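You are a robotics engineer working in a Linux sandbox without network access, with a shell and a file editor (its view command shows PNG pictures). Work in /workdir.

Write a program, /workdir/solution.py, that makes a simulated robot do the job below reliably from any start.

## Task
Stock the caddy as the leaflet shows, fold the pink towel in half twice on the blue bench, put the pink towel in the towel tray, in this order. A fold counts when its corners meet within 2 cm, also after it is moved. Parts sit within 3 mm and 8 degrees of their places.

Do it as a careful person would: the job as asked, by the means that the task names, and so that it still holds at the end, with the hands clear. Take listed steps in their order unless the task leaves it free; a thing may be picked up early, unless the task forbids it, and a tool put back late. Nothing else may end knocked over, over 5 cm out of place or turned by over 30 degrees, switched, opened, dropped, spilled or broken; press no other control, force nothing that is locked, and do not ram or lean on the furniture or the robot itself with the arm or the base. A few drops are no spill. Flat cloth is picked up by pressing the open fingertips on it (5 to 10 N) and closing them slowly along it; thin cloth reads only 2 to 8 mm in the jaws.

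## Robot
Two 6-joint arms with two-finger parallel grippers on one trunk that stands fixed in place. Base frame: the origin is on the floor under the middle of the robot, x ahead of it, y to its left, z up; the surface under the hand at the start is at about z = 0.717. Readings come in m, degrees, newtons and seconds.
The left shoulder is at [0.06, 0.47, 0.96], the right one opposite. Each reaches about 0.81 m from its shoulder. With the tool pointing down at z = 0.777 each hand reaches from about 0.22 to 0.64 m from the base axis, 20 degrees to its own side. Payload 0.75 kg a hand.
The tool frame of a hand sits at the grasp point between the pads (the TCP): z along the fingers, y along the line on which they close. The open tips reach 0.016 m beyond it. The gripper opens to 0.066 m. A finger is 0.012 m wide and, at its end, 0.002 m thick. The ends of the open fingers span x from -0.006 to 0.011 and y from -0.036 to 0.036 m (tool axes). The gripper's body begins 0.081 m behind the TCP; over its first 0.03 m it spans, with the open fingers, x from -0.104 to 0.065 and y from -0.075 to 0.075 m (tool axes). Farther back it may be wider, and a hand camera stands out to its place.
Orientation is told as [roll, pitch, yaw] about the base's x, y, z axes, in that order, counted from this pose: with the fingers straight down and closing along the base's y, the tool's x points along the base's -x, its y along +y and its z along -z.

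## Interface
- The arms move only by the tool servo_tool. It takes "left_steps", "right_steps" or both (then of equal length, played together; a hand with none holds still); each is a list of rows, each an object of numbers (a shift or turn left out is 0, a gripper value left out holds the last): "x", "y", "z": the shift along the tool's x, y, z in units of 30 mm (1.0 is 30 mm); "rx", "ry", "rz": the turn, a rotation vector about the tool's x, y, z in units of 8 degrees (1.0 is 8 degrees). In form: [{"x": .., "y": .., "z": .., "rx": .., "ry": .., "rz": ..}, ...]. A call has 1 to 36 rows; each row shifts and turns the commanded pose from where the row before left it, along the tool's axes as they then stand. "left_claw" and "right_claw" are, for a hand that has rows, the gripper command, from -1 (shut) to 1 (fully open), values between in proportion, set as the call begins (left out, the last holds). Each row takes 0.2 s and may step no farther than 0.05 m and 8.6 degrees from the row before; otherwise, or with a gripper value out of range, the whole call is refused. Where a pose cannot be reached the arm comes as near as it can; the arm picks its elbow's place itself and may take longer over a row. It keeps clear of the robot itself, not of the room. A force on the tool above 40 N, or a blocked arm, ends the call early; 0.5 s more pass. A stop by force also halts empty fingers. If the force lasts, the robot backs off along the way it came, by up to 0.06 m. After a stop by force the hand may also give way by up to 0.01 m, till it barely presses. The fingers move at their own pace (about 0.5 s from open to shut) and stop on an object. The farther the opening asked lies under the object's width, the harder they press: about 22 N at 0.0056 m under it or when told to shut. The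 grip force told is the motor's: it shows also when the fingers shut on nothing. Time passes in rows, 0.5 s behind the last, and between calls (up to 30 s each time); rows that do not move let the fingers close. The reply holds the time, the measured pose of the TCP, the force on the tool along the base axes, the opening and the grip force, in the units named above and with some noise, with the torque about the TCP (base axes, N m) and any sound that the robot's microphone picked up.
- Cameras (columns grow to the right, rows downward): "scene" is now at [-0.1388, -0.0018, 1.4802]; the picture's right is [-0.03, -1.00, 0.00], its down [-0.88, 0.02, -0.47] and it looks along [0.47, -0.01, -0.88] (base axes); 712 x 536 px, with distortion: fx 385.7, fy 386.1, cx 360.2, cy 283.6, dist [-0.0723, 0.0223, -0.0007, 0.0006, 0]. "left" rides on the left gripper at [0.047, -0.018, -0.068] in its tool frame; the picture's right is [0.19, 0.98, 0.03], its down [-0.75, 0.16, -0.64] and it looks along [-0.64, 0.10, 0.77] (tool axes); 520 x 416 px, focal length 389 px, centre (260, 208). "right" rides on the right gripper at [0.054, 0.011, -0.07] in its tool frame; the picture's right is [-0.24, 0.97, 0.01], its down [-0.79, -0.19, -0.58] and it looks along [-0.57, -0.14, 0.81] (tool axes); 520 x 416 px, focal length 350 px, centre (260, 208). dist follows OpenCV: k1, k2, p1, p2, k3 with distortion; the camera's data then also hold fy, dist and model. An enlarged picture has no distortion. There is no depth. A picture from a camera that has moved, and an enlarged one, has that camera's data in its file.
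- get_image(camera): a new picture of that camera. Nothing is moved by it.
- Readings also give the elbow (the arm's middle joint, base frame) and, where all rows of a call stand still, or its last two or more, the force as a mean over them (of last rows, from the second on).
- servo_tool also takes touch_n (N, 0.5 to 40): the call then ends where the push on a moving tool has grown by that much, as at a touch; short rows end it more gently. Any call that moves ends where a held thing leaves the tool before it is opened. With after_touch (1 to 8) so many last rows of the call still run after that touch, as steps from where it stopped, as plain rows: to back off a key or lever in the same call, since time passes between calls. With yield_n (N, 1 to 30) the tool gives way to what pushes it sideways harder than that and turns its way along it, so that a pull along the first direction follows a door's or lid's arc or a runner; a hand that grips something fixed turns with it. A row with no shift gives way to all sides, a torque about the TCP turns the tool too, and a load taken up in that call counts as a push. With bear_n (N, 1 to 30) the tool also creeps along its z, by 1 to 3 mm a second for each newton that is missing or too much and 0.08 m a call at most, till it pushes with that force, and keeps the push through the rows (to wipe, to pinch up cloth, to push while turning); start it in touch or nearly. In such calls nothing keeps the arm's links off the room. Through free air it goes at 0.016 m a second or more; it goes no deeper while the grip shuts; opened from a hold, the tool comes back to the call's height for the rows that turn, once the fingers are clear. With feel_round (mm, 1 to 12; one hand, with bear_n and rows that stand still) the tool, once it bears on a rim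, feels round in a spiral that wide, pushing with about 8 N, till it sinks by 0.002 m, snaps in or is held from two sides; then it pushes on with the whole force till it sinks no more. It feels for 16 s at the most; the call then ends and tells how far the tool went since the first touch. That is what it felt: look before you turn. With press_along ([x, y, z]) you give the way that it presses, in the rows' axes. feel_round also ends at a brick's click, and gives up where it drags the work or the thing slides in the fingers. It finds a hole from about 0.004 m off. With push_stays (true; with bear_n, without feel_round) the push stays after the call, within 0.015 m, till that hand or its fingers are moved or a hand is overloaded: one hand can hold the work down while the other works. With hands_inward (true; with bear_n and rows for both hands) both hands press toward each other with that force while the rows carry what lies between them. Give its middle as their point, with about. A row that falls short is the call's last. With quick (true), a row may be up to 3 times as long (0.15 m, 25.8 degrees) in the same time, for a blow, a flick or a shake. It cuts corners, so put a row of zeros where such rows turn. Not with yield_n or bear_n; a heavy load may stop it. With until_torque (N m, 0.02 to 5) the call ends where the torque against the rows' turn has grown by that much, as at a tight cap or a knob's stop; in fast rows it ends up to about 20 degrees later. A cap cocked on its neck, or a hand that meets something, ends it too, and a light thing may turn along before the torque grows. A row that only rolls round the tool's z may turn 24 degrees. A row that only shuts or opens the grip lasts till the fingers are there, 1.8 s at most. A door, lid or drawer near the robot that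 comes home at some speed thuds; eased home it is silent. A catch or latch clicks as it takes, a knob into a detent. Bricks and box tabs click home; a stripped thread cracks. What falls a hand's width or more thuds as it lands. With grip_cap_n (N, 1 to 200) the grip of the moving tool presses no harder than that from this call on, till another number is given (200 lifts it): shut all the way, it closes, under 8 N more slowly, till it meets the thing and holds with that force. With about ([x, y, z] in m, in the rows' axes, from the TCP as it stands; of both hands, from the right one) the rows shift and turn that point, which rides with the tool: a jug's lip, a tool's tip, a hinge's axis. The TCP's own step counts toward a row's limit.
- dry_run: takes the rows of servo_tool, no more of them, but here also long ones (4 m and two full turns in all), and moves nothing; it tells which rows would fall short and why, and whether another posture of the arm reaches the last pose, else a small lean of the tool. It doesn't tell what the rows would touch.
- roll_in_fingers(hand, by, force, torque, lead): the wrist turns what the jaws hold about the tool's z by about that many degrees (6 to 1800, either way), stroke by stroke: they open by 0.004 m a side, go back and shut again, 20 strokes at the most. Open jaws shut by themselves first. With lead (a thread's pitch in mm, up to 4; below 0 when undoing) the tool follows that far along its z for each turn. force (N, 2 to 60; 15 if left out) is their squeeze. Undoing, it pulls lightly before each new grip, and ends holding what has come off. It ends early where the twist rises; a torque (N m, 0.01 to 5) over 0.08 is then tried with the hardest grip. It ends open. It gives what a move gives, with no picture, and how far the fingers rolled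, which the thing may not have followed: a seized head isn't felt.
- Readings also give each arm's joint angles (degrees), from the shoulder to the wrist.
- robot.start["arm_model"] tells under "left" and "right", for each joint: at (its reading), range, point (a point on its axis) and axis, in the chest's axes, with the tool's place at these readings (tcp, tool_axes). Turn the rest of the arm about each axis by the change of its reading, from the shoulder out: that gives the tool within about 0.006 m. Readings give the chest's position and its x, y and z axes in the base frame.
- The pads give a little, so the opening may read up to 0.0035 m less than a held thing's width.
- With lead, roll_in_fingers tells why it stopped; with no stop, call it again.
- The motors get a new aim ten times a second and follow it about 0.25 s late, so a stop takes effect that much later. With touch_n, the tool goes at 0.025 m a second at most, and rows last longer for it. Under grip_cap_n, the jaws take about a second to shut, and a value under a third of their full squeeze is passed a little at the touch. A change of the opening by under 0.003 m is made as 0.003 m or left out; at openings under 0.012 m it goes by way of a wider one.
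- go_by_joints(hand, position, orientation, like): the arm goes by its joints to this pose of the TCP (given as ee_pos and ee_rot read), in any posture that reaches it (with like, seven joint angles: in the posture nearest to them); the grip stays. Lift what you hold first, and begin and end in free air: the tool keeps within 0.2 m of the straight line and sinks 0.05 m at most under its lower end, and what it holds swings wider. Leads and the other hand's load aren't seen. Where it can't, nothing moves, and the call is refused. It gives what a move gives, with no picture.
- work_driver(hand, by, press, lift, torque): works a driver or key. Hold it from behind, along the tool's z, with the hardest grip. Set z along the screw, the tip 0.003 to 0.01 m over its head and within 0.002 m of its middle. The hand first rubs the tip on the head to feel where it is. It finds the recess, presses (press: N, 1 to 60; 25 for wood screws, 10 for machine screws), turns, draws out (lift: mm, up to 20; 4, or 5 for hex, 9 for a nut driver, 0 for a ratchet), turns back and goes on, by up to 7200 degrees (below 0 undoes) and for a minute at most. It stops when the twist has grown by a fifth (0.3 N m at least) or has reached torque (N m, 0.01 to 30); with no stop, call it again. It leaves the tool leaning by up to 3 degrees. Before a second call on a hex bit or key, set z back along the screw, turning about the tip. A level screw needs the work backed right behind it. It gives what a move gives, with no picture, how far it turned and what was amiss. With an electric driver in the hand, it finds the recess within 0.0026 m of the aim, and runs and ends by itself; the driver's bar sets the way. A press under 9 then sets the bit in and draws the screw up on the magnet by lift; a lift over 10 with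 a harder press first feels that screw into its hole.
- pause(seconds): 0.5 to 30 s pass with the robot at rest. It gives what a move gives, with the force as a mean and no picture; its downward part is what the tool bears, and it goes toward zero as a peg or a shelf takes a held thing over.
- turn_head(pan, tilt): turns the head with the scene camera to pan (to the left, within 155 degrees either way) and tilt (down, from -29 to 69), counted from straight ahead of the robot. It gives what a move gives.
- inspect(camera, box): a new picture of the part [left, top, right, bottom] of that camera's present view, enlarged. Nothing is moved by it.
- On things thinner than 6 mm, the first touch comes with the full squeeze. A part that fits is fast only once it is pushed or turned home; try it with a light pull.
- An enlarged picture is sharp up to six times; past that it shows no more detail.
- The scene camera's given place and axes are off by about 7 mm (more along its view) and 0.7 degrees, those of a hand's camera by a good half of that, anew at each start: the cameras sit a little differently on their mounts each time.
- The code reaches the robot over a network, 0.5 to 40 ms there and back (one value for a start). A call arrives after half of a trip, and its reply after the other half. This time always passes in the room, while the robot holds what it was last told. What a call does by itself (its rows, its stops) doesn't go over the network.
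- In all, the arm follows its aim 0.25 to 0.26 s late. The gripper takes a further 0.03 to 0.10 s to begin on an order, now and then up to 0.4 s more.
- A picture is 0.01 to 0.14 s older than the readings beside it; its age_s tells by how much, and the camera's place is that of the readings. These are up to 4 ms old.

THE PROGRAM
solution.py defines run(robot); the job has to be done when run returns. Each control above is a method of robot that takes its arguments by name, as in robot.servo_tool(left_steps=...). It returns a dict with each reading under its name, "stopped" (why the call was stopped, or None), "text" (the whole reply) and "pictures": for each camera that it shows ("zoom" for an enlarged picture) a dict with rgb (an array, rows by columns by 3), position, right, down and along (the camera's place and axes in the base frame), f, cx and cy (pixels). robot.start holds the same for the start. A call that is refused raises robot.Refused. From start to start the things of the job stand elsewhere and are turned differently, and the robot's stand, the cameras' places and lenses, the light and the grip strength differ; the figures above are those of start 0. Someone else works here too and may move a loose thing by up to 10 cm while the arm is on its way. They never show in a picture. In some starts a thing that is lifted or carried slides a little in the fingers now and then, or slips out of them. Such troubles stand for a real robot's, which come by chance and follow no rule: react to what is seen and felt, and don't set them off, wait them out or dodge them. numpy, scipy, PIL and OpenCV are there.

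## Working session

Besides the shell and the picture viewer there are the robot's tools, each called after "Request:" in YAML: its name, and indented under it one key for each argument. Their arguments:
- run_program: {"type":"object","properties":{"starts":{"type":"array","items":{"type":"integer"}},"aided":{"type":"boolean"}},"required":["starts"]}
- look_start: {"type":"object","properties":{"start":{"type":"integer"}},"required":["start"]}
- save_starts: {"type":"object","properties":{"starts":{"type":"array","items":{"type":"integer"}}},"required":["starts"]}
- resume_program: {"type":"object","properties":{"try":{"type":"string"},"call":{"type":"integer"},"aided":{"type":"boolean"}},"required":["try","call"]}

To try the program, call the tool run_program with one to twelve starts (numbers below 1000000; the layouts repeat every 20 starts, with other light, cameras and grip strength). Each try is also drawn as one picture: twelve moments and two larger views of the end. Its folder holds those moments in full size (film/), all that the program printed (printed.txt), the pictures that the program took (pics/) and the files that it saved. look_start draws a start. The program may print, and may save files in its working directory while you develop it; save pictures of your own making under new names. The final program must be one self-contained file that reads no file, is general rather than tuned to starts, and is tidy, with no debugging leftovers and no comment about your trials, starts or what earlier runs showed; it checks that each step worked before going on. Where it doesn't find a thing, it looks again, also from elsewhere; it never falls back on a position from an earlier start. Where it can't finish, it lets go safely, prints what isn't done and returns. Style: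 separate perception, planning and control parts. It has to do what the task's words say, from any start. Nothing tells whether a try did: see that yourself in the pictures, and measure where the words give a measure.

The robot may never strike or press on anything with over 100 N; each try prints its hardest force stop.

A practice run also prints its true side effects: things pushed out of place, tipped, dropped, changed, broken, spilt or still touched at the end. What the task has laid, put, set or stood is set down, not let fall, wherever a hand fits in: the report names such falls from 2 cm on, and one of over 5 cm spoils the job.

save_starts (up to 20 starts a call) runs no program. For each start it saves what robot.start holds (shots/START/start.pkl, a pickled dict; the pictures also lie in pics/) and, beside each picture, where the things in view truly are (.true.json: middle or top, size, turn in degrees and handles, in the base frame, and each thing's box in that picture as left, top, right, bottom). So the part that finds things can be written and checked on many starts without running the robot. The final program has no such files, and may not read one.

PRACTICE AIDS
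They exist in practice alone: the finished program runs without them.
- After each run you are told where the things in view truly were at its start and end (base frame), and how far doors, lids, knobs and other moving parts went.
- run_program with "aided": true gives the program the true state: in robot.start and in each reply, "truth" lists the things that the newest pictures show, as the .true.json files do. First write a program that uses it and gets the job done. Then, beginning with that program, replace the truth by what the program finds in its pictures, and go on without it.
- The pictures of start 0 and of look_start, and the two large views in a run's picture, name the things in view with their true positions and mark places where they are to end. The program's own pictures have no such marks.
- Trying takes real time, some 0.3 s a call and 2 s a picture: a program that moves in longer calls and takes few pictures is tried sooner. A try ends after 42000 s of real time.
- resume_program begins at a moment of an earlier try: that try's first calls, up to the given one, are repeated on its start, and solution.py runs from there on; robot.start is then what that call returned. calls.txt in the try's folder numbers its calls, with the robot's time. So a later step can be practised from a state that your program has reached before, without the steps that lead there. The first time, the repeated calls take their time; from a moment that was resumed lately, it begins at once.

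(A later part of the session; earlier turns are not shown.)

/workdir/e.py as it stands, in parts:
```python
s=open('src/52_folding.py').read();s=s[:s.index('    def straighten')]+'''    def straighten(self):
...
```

View /tmp/m.png

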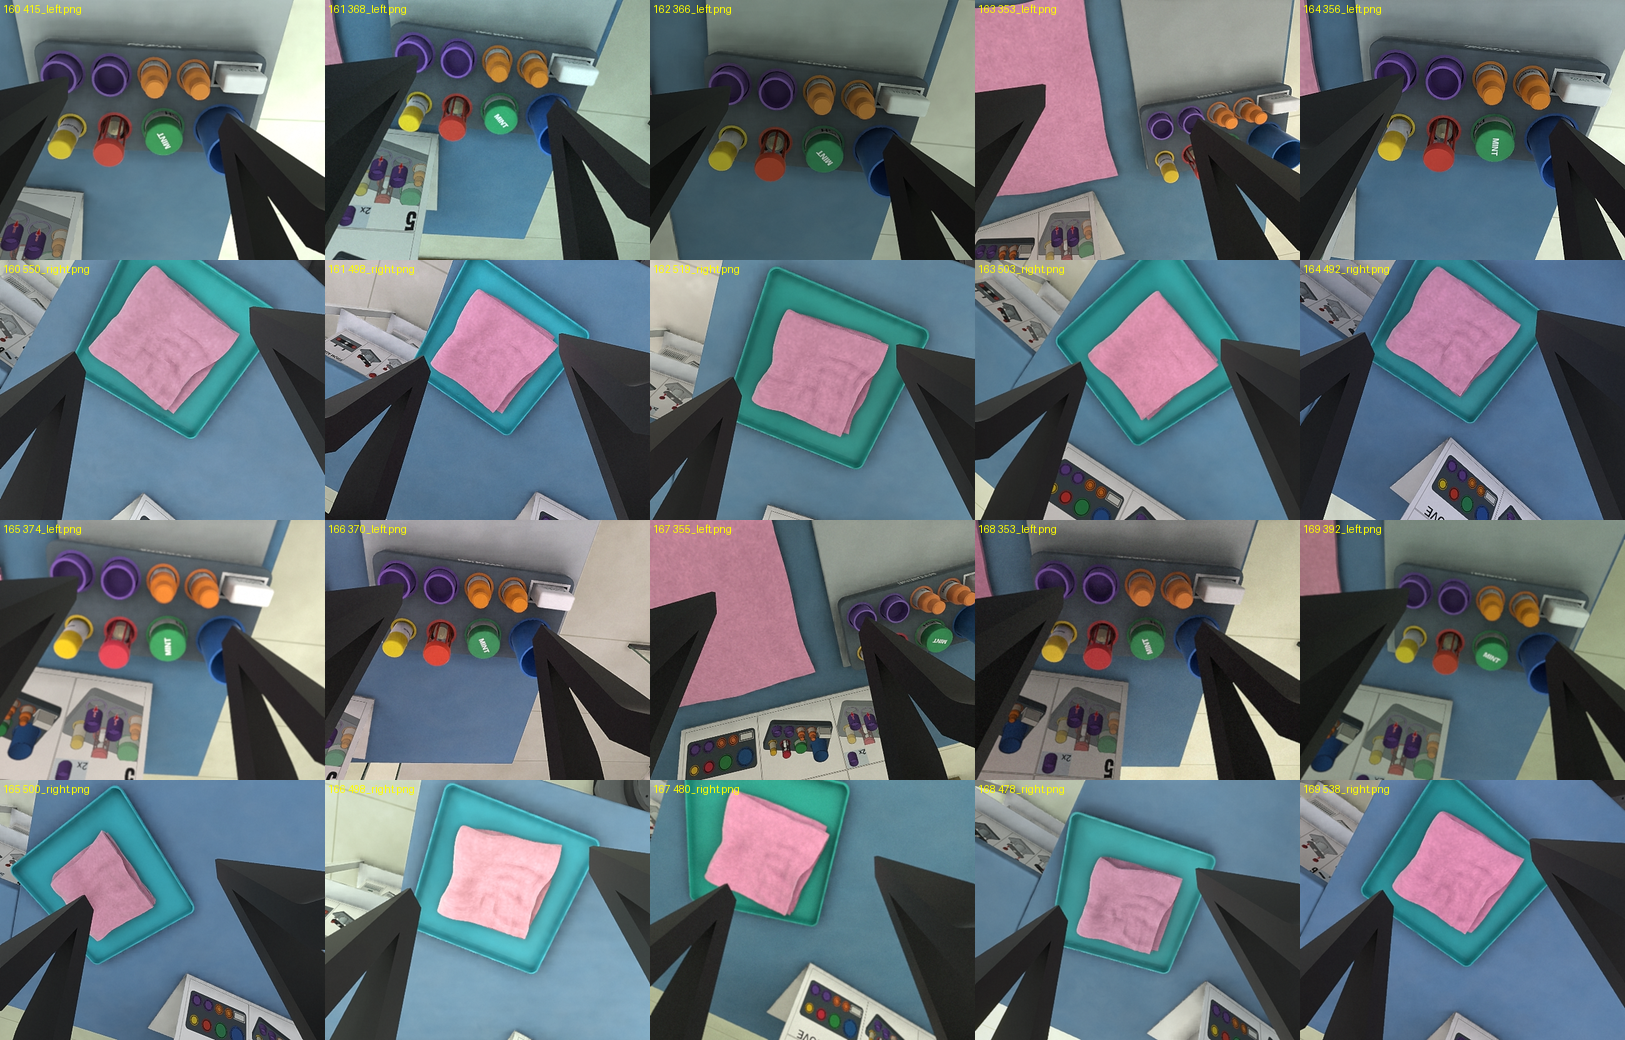

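```bash
cd /workdir && wc -c runs/099_start16*/printed.txt runs/098_start17*/printed.txt | tail -22; cat runs/099_start16*/printed.txt | head -20; cmp solution.py tmp/final_098.py && echo same; grep -n "open(\|pickle\|imwrite\|imread\|truth\|DEBUG\|debug\|print(" solution.py; python3 -m pyflakes solution.py 2>&1 | head; grep -n -i "start [0-9]\|trial\|earlier run\|practice\|TODO" solution.py; sed -n 1,330p solution.py
```

```text
0 runs/099_start160/printed.txt
0 runs/099_start161/printed.txt
0 runs/099_start162/printed.txt
0 runs/099_start163/printed.txt
0 runs/099_start164/printed.txt
0 runs/099_start165/printed.txt
0 runs/099_start166/printed.txt
0 runs/099_start167/printed.txt
0 runs/099_start168/printed.txt
0 runs/099_start169/printed.txt
0 runs/098_start170/printed.txt
0 runs/098_start171/printed.txt
0 runs/098_start172/printed.txt
0 runs/098_start173/printed.txt
0 runs/098_start174/printed.txt
0 runs/098_start175/printed.txt
0 runs/098_start176/printed.txt
0 runs/098_start177/printed.txt
0 runs/098_start178/printed.txt
0 runs/098_start179/printed.txt
0 total
same
2576:        print(f"Stopped because {failure}: {job.undone()}.")
python3.13: No module named pyflakes
"""Stock the hygiene caddy, fold the pink towel twice and lay it in the towel tray."""

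from collections import Counter
from contextlib import suppress
from copy import copy
from dataclasses import dataclass, replace
from functools import lru_cache
from itertools import combinations, product

import cv2
import numpy as np
from scipy import ndimage
from scipy.optimize import least_squares
from scipy.spatial.transform import Rotation


class Failure(Exception):
    """A step of the job could not be done."""


# ======================================================================
# Shapes of the gripper and of the things (metres; the caddy and its
# parts share one scale, which is measured at each start)
# ======================================================================

# The point midway between the fingertips' ends, in the tool frame.
TIP = np.array([0.0033, 0.0, 0.0163])
# Sections of a finger: distance behind its end, x from and to, y from and to beyond the opening.
FINGER_SECTIONS = ((0.0, -0.0016, 0.0083, 0.0, 0.0018),
                   (0.041, -0.0160, 0.0240, 0.004, 0.0200),
                   (0.058, -0.0230, 0.0330, 0.006, 0.0260),
                   (0.070, -0.0270, 0.0330, 0.007, 0.0270))
# Edges of a finger's outline as its camera sees it, with the finger on their one side.
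FINGER_OUTLINE = (((0.0143, 0.0151, -0.0137), (0.0083, 0.00174, 0.0163)),
                  ((0.0083, -0.0001, 0.0163), (-0.0016, -0.0001, 0.0163)),
                  ((-0.0016, -0.0001, 0.0163), (-0.01213, 0.00284, -0.0137)))
# The gripper's body: boxes in the tool frame, from corner to corner.
GRIPPER_BOXES = (((-0.040, -0.075, -0.111), (0.040, 0.075, -0.081)),
                 ((-0.104, -0.024, -0.150), (0.000, 0.024, -0.085)))
FULL_OPENING = 0.066
# How far the joints' readings and a camera's told mount may be off.
JOINT_SPREAD = np.radians([1.0, 0.5, 0.5, 4.0, 1.5, 3.0])
MOUNT_SPREAD = np.array([0.004, 0.004, 0.005, 0.007, 0.007, 0.007])

# Pixels by which a soft lens widens a line.
BLUR_ALLOWANCE = 1.2
# Hue and its tolerance, in degrees.
HUES = {"blue": (220, 22), "green": (142, 28), "red": (2, 13), "yellow": (51, 13),
        "orange": (27, 11), "purple": (264, 22)}
# The grey to which a camera's picture of the board is balanced.
BOARD_GREY = np.array([125.0, 128.0, 130.0])
BOARD_THICKNESS = 0.008
TOWEL_SIDE, CLOTH_THICKNESS = 0.31, 0.004
TRAY_FLOOR, TRAY_RIM, TOP_LAYER_IN_TRAY = 0.004, 0.019, 0.024

# The caddy's frame: the middle of its top, x from its front to its back, y to its left.
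CADDY_SIZE = np.array([0.120, 0.230, 0.024])
# Rings round the holes: colour, x, y, radius.
RINGS = (("blue", 0.02381, 0.07878, 0.02806), ("green", 0.02742, 0.01459, 0.02306),
         ("red", 0.02994, -0.03959, 0.01756), ("yellow", 0.03037, -0.08676, 0.01405),
         ("orange", -0.03505, 0.04113, 0.01557), ("orange", -0.03468, 0.00097, 0.01557),
         ("purple", -0.03229, -0.04218, 0.01907), ("purple", -0.03187, -0.08835, 0.01907))
RING_CENTRES = np.array([[x, y, 0.0] for _, x, y, _ in RINGS])
HOLES = (*(ring[:3] for ring in RINGS), ("white", -0.03845, 0.08526))
HOLE_DEPTH = 0.016
# The board reaches at least this far before the caddy's middle, and is as wide as the caddy.
BOARD_FRONT = 0.27


@dataclass(frozen=True)
class Kind:
    """A kind of part.

    Its profile runs from the foot up: height and radius in millimetres, and what the side
    shows below that height. The radius is laid round a core rectangle with these half sides.
    A mark (sand, lettering) tells two like ends apart: its heights and its tint."""
    name: str
    colour: str
    count: int
    grip_height: float
    profile: tuple
    core: tuple = (0, 0)
    bore: float = 0
    mark: tuple = ()

    @property
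    def radius(self):
        return self.profile[2][1]


PAINT, LABEL, GLASS = 1, 0, 2
TUB = Kind("polish tub", "green", 1, 24, (
    (0, 18.5, PAINT), (1.3, 19.8, PAINT), (7.5, 20.2, PAINT), (25.3, 20.2, LABEL),
    (40.6, 19.8, PAINT), (42, 18.5, PAINT)))
BEAKER = Kind("mouthwash beaker", "blue", 1, 53, (
    (0, 23.5, PAINT), (1.5, 25, PAINT), (72, 25, PAINT)), bore=23)
TUBE = Kind("microbrush tube", "yellow", 1, 46, (
    (0, 9.5, PAINT), (1.4, 11, PAINT), (19.4, 11.2, PAINT), (43.6, 11.2, LABEL),
    (62.5, 10.9, PAINT), (64, 9.5, PAINT)))
TIMER = Kind("brushing timer", "red", 1, 54, (
    (0, 13.5, PAINT), (1, 14.5, PAINT), (8.4, 14.5, PAINT), (35, 14.5, GLASS),
    (61.6, 14.5, LABEL), (68.2, 14.5, PAINT), (70, 13, PAINT)), mark=((14, 28), (0, 1, -1)))
BOTTLE = Kind("varnish bottle", "orange", 2, 30, (
    (0, 11, PAINT), (1.3, 12.2, PAINT), (9.7, 12.6, PAINT), (29, 12.6, LABEL), (41.1, 12.3, PAINT),
    (43, 11.2, PAINT), (43, 8.4, PAINT), (58.2, 8.4, PAINT), (60, 6.6, PAINT)))
FLOSS = Kind("floss dispenser", "white", 1, 29, (
    (0, 1, PAINT), (2, 2.5, PAINT), (44.3, 2.5, PAINT), (46, 1.2, PAINT)),
    core=(6.5, 17.5), mark=((28, 32), (-1, 1, 0)))
POT = Kind("mixing pot", "purple", 2, 23, (
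    (0, 14.5, PAINT), (1.2, 16, PAINT), (36, 16, PAINT)), bore=14)
LEAFLET_STEPS = ((TUB, BEAKER), (TUBE, TIMER), (BOTTLE, FLOSS), (POT,))
KINDS = {kind.colour: kind for step in LEAFLET_STEPS for kind in step}

# Roughly the bench's height, as the task tells it; only a first guess for the search.
TOLD_BENCH_HEIGHT = 0.717


# ======================================================================
# Geometry and kinematics
# ======================================================================

UP = np.array([0.0, 0.0, 1.0])
FINGERS_DOWN = np.diag([-1.0, 1.0, -1.0])


def unit(v):
    v = np.asarray(v, float)
    return v / np.maximum(np.linalg.norm(v, axis=-1, keepdims=True), 1e-12)


def wrap(angle, period=2 * np.pi):
    return (angle + period / 2) % period - period / 2


def heading(angle):
    return np.array([np.cos(angle), np.sin(angle), 0.0])


def bearing(v):
    return float(np.arctan2(v[1], v[0]))


def flat_distance(a, b):
    return float(np.hypot(a[0] - b[0], a[1] - b[1]))


def at_height(point, height):
    return np.array([point[0], point[1], height])


def turn(rotvec):
    return cv2.Rodrigues(np.asarray(rotvec, float))[0]


def rotvec(rotation):
    return Rotation.from_matrix(rotation).as_rotvec()


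def pose(position, rotation=np.eye(3)):
    T = np.eye(4)
    T[:3, :3], T[:3, 3] = rotation, position
    return T


def twist(six):
    return pose(six[:3], turn(six[3:6]))


def inverse(T):
    return pose(-T[:3, :3].T @ T[:3, 3], T[:3, :3].T)


def apply(T, points):
    return np.asarray(points, float) @ T[:3, :3].T + T[:3, 3]


def shifted(T, by):
    return pose(T[:3, 3] + by, T[:3, :3])


def yaw_of(T):
    """The turn of a hand about the vertical, read from its closing line."""
    return float(np.arctan2(-T[0, 1], T[1, 1]))


def between(A, B, share):
    """A hand pose on the way from A to B; the wrist never turns through the back."""
    yaw_a, yaw_b = yaw_of(A), yaw_of(B)
    tilt_a, tilt_b = turn(-UP * yaw_a) @ A[:3, :3], turn(-UP * yaw_b) @ B[:3, :3]
    tilt = tilt_a @ turn(share * rotvec(tilt_a.T @ tilt_b))
    return pose(A[:3, 3] + share * (B[:3, 3] - A[:3, 3]),
                turn(UP * (yaw_a + share * (yaw_b - yaw_a))) @ tilt)


def hand_rotation(yaw, lean=0.0):
    """Fingers down, turned by yaw, their tips leaning ahead about the closing line."""
    return turn(UP * yaw) @ turn([0.0, -lean, 0.0]) @ FINGERS_DOWN


def tips_at(point, yaw, lean=0.0):
    rotation = hand_rotation(yaw, lean)
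    return pose(point - rotation @ TIP, rotation)


def plumb(T):
    """The hand's pose, turned about its fingertips until the fingers point straight down."""
    return tips_at(apply(T, TIP), yaw_of(T))


def circle(count):
    a = np.arange(count) * 2 * np.pi / count
    return np.stack([np.cos(a), np.sin(a), 0 * a], -1)


class Chain:
    """The six joints of one arm, from the robot's own arm model."""

    def __init__(self, model, chest):
        self.used = [i for i, axis in enumerate(model["axis"]) if np.any(axis)]
        self.axes = unit(np.array(model["axis"])[self.used]) @ chest[:3, :3].T
        self.points = apply(chest, np.array(model["point"])[self.used])
        self.home = np.radians(model["at"])[self.used]
        self.limits = np.radians(model["range"])[self.used]
        tool = Rotation.from_matrix(np.array(model["tool_axes"]).T).as_matrix()
        self.tool = chest @ pose(model["tcp"], tool)
        self.shoulder = self.points[1]
        self.wrist_in_tool = apply(inverse(self.tool), self.points[4])
        self.stretch = (np.linalg.norm(self.points[2] - self.points[1])
                        + np.linalg.norm(self.points[4] - self.points[2]))

    def forward(self, q, jacobian=False):
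        R, p = np.eye(3), np.zeros(3)
        axes, points = [], []
        for axis, point, angle in zip(self.axes, self.points, q - self.home):
            axes.append(R @ axis)
            points.append(R @ point + p)
            R = R @ turn(axis * angle)
            p = points[-1] - R @ point
        T = pose(p, R) @ self.tool
        if not jacobian:
            return T
        return T, np.vstack([np.cross(axes, T[:3, 3] - np.array(points)).T, np.array(axes).T])

    def solve(self, T, seed):
        q = np.array(seed, float)
        for _ in range(60):
            now, J = self.forward(q, True)
            error = np.r_[T[:3, 3] - now[:3, 3], rotvec(T[:3, :3] @ now[:3, :3].T)]
            if np.abs(error).max() < 2e-6:
                break
            step = np.linalg.solve(J.T @ J + 1e-6 * np.eye(6), J.T @ error)
            q += step * min(1.0, 0.3 / np.abs(step).max())
        return q

    def spare_reach(self, T):
        """How much farther the wrist could be from the shoulder at this tool pose."""
        return self.stretch - np.linalg.norm(apply(T, self.wrist_in_tool) - self.shoulder)


class Body:
    """An arm as it truly is: its chain, its joints' offsets and its camera's mount."""

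    def __init__(self, chain, told_mount):
        self.chain = chain
        self.told_mount = told_mount
        self.errors = np.zeros(12)

    def mount(self, errors=None):
        return self.told_mount @ twist((self.errors if errors is None else errors)[6:])

    def tool(self, joints, errors=None):
        return self.chain.forward(joints + (self.errors if errors is None else errors)[:6])

    def joints_for(self, T, seed):
        return self.chain.solve(T, seed + self.errors[:6]) - self.errors[:6]

    def takes(self, T, joints):
        """Whether these joint angles lie within their ranges and give this pose."""
        inside = np.minimum(joints - self.chain.limits[:, 0], self.chain.limits[:, 1] - joints)
        return inside.min() > np.radians(3) and np.linalg.norm(self.tool(joints) - T) < 1e-3

    def reaches(self, T, spare=0.02):
        if self.chain.spare_reach(T) < spare:
            return False
        halfway = self.joints_for(between(self.chain.tool, T, 0.5), self.chain.home)
        return self.takes(T, self.joints_for(T, halfway))

    def passes(self, *stops):
        """Whether the arm gets through these poses with its wrist never nearly straight."""
        joints = self.chain.home
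        for (A, B), share in product(zip((self.chain.tool, *stops), stops), (0.25, 0.5, 0.75, 1.0)):
            joints = self.joints_for(between(A, B, share), joints)
            if joints[4] < np.radians(12) or not self.takes(between(A, B, share), joints):
                return False
        return True


def finger_corners(opening, side):
    """Corners of one wedge-shaped finger's hull, in the tool frame."""
    corners = []
    for back, x_low, x_high, inner, outer in FINGER_SECTIONS:
        corners += [[x, side * (opening / 2 + y), TIP[2] - back]
                    for x in (x_low, x_high) for y in (inner, outer)]
    return np.array(corners)


# ======================================================================
# Perception: pictures
# ======================================================================

def told_camera(picture):
    axes = np.array([picture["right"], picture["down"], picture["along"]]).T
    return pose(picture["position"], Rotation.from_matrix(axes).as_matrix())


def sample(image, pixels):
    """Bilinear values of an image at a two-dimensional array of pixels; zero outside."""
    pixels = np.clip(pixels, -1e4, 1e4).astype(np.float32)
    return cv2.remap(image, pixels[..., 0], pixels[..., 1], cv2.INTER_LINEAR)


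def to_hsv(rgb):
    return cv2.cvtColor(np.asarray(rgb, np.float32) / 255, cv2.COLOR_RGB2HSV)


def hue_match(hsv, hue, tolerance):
    return np.exp(-(wrap(hsv[..., 0] - hue, 360) / tolerance) ** 4)


def plane_grid(frame, half_x, half_y, cell):
```

```bash
cd /workdir && cat > /tmp/seat.py <<'E'
import numpy as np,sys
sys.path.insert(0,'/workdir')
import solution as s
H=np.array([h[1:] for h in s.HOLES])
# caddy x,y,turn ; parts as reported at the end
R={160:((0.541,0.351,-88),[(0.562,0.428),(0.568,0.365),(0.57,0.313),(0.572,0.267),(0.513,0.264),(0.511,0.309),(0.508,0.35),(0.506,0.389),(0.501,0.433)]),
161:((0.522,0.327,-82),[(0.547,0.345),(0.556,0.291),(0.563,0.245),(0.502,0.235),(0.495,0.28)]),
162:((0.573,0.267,-81),[(0.585,0.349),(0.598,0.285),(0.608,0.232),(0.616,0.185),(0.554,0.175),(0.546,0.221),(0.532,0.302),(0.539,0.263),(0.522,0.345)]),
163:((0.563,0.286,-92),[(0.592,0.368),(0.593,0.3),(0.592,0.242),(0.59,0.191),(0.524,0.193),(0.526,0.242),(0.525,0.288),(0.528,0.331),(0.526,0.379)]),
164:((0.559,0.261,-96),[(0.591,0.336),(0.587,0.272),(0.584,0.217),(0.58,0.171),(0.518,0.175),(0.523,0.221),(0.529,0.304),(0.525,0.264),(0.53,0.349)]),
165:((0.566,0.325,-85),[(0.585,0.408),(0.593,0.341),(0.599,0.286),(0.539,0.23),(0.535,0.278),(0.53,0.323),(0.526,0.365),(0.519,0.411)]),
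166:((0.558,0.267,-81),[(0.57,0.346),(0.583,0.284),(0.592,0.231),(0.599,0.185),(0.539,0.175),(0.531,0.22),(0.524,0.262),(0.518,0.302),(0.508,0.345)]),
167:((0.552,0.346,-86),[(0.571,0.427),(0.578,0.362),(0.584,0.306),(0.588,0.258),(0.524,0.253),(0.52,0.3),(0.514,0.386),(0.516,0.344),(0.507,0.43)]),
168:((0.521,0.429,-89),[(0.544,0.512),(0.549,0.444),(0.553,0.387),(0.554,0.338),(0.487,0.384),(0.488,0.336),(0.485,0.429),(0.483,0.471),(0.479,0.517)]),
169:((0.561,0.422,-88),[(0.581,0.497),(0.587,0.437),(0.591,0.386),(0.592,0.341),(0.533,0.338),(0.531,0.381),(0.527,0.46),(0.528,0.422),(0.522,0.502)])}
for k,((x,y,t),P) in R.items():
    best=None
    for dt in np.linspace(-.5,.5,11):
        a=np.radians(t+90+dt);M=np.array([[np.cos(a),np.sin(a)],[-np.sin(a),np.cos(a)]])
        Q=(np.array(P)-[x,y])@M.T
        for sc in np.arange(.9,1.12,.002):
            d=np.linalg.norm(Q[:,None]-sc*H[None],axis=2).min(1)
            if best is None or (d**2).sum()<best[0]: best=((d**2).sum(),sc,d.max())
    print(k,'scale %.3f worst %.1f mm'%(best[1],best[2]*1e3))
E
python3 /tmp/seat.py; rm -rf __pycache__; sed -n '2500,2578p' solution.py
```

```text
160 scale 0.970 worst 1.2 mm
161 scale 1.002 worst 1.1 mm
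162 scale 1.002 worst 1.4 mm
163 scale 1.070 worst 1.6 mm
164 scale 1.000 worst 1.7 mm
165 scale 1.044 worst 1.5 mm
166 scale 0.992 worst 2.0 mm
167 scale 1.026 worst 1.8 mm
168 scale 1.050 worst 1.0 mm
169 scale 0.946 worst 0.8 mm
        arm, cloth = self.right, self.cloth
        point = self.pinch_right_edge(END_PINCH, 2)
        self.carry({arm: fold_way(arm.body, point, cloth.yaw, cloth.left, ((-0.04, 0.105), (0.0, 0.185)))},
                   0.08, 3)
        far = self.trailing_corner(point + 0.145 * cloth.left + 0.075 * cloth.ahead)
        end = second_fold_end(cloth, point, far, arm.opening())

        def way(*stations):
            return fold_way(arm.body, end, cloth.yaw, cloth.left, stations)

        self.carry({arm: way(*SECOND_FOLD_WAY)})
        # The finger behind the gathered end stays in its place, so that the end can only fall forward.
        half, whole, *away = way((-0.0145, 0.028), (-0.029, 0.028), (-0.06, 0.036), (-0.07, 0.12))
        for hand, opening in ((half, 0.037), (whole, FULL_OPENING)):
            arm.move(opened(hand, opening), speed=0.04, rest=0, opening=opening)
        arm.move(*(opened(hand, FULL_OPENING) for hand in away), speed=0.05)
        self.left.move(parking_pose(self.left.body))
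        self.find_cloth(4)

    def put_in_tray(self):
        arm = self.right
        self.find_tray()
        point = self.pinch_right_edge(SPINE_PINCH, 3)
        stops = way_into_tray(arm.body, point, self.cloth, self.tray, self.bench + TRAY_FLOOR)
        self.laid_yaw = yaw_of(stops[-1])
        self.carry({arm: stops}, 0.05)
        arm.grip(0.05, rest=4)
        arm.move(reaching(arm.body, shifted(stops[-1], UP * 0.1)), speed=0.06, opening=FULL_OPENING)
        self.find_cloth_in_tray()

    def find_top_corner(self, yaw):
        outward = heading(yaw + np.pi / 4)
        view = self.look_at(self.right, self.cloth.farthest(outward), 0.28, np.degrees(yaw), -10, 0)
        outline = Chart([view], self.bench + TOP_LAYER_IN_TRAY).outline(pinkness)
        if outline is None:
            raise Failure("the towel is not where it was")
        return top_corner(view, outline.farthest(outward), yaw)

    def straighten(self):
        """Draws the top layer out if it lies in ripples, and so falls short of the other corners.

        A pull may shift the other layers too, so it is repeated only while the fold is amiss."""
        pinches, tolerated = list(TOP_PINCHES), TIDY_SHORTFALL
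        while True:
            yaw = self.laid_yaw + wrap(self.cloth.yaw - self.laid_yaw, np.pi / 2)
            corner, shortfall = self.find_top_corner(yaw)
            if shortfall < tolerated:
                return
            if not pinches:
                raise Failure("the top layer could not be drawn straight")
            self.draw_out(pinches.pop(0), at_height(corner, self.bench), shortfall, yaw)
            tolerated = MOST_SHORTFALL

    def draw_out(self, pinch, corner, shortfall, yaw):
        arm = self.right
        start, end = top_layer_pull(arm.body, pinch, corner, shortfall, yaw)
        self.pinch({arm: start}, pinch)
        arm.move(shifted(end, UP * 0.013), speed=0.03)
        beyond = shifted(end, 0.012 * heading(yaw + np.pi / 2))
        arm.move(shifted(beyond, UP * 0.01), speed=0.04, rest=2, opening=pinch.opening)
        arm.move(reaching(arm.body, shifted(beyond, UP * 0.08)), speed=0.05)
        arm.grip(FULL_OPENING)
        self.find_cloth_in_tray()
        if self.next_step():
            raise Failure("the towel came along with its top layer")


def run(robot):
    rig = Rig(robot)
    job = stocking = Stocking(rig.left)
    try:
        rig.right.move(parking_pose(rig.right.body))
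        stocking.run()
        job = Folding(rig, stocking.caddy.board_height - BOARD_THICKNESS, stocking.parts())
        job.run()
    except Failure as failure:
        print(f"Stopped because {failure}: {job.undone()}.")
    with suppress(Failure):
        rig.move({arm: [parking_pose(arm.body)] for arm in (rig.left, rig.right)}, opening=FULL_OPENING)
```

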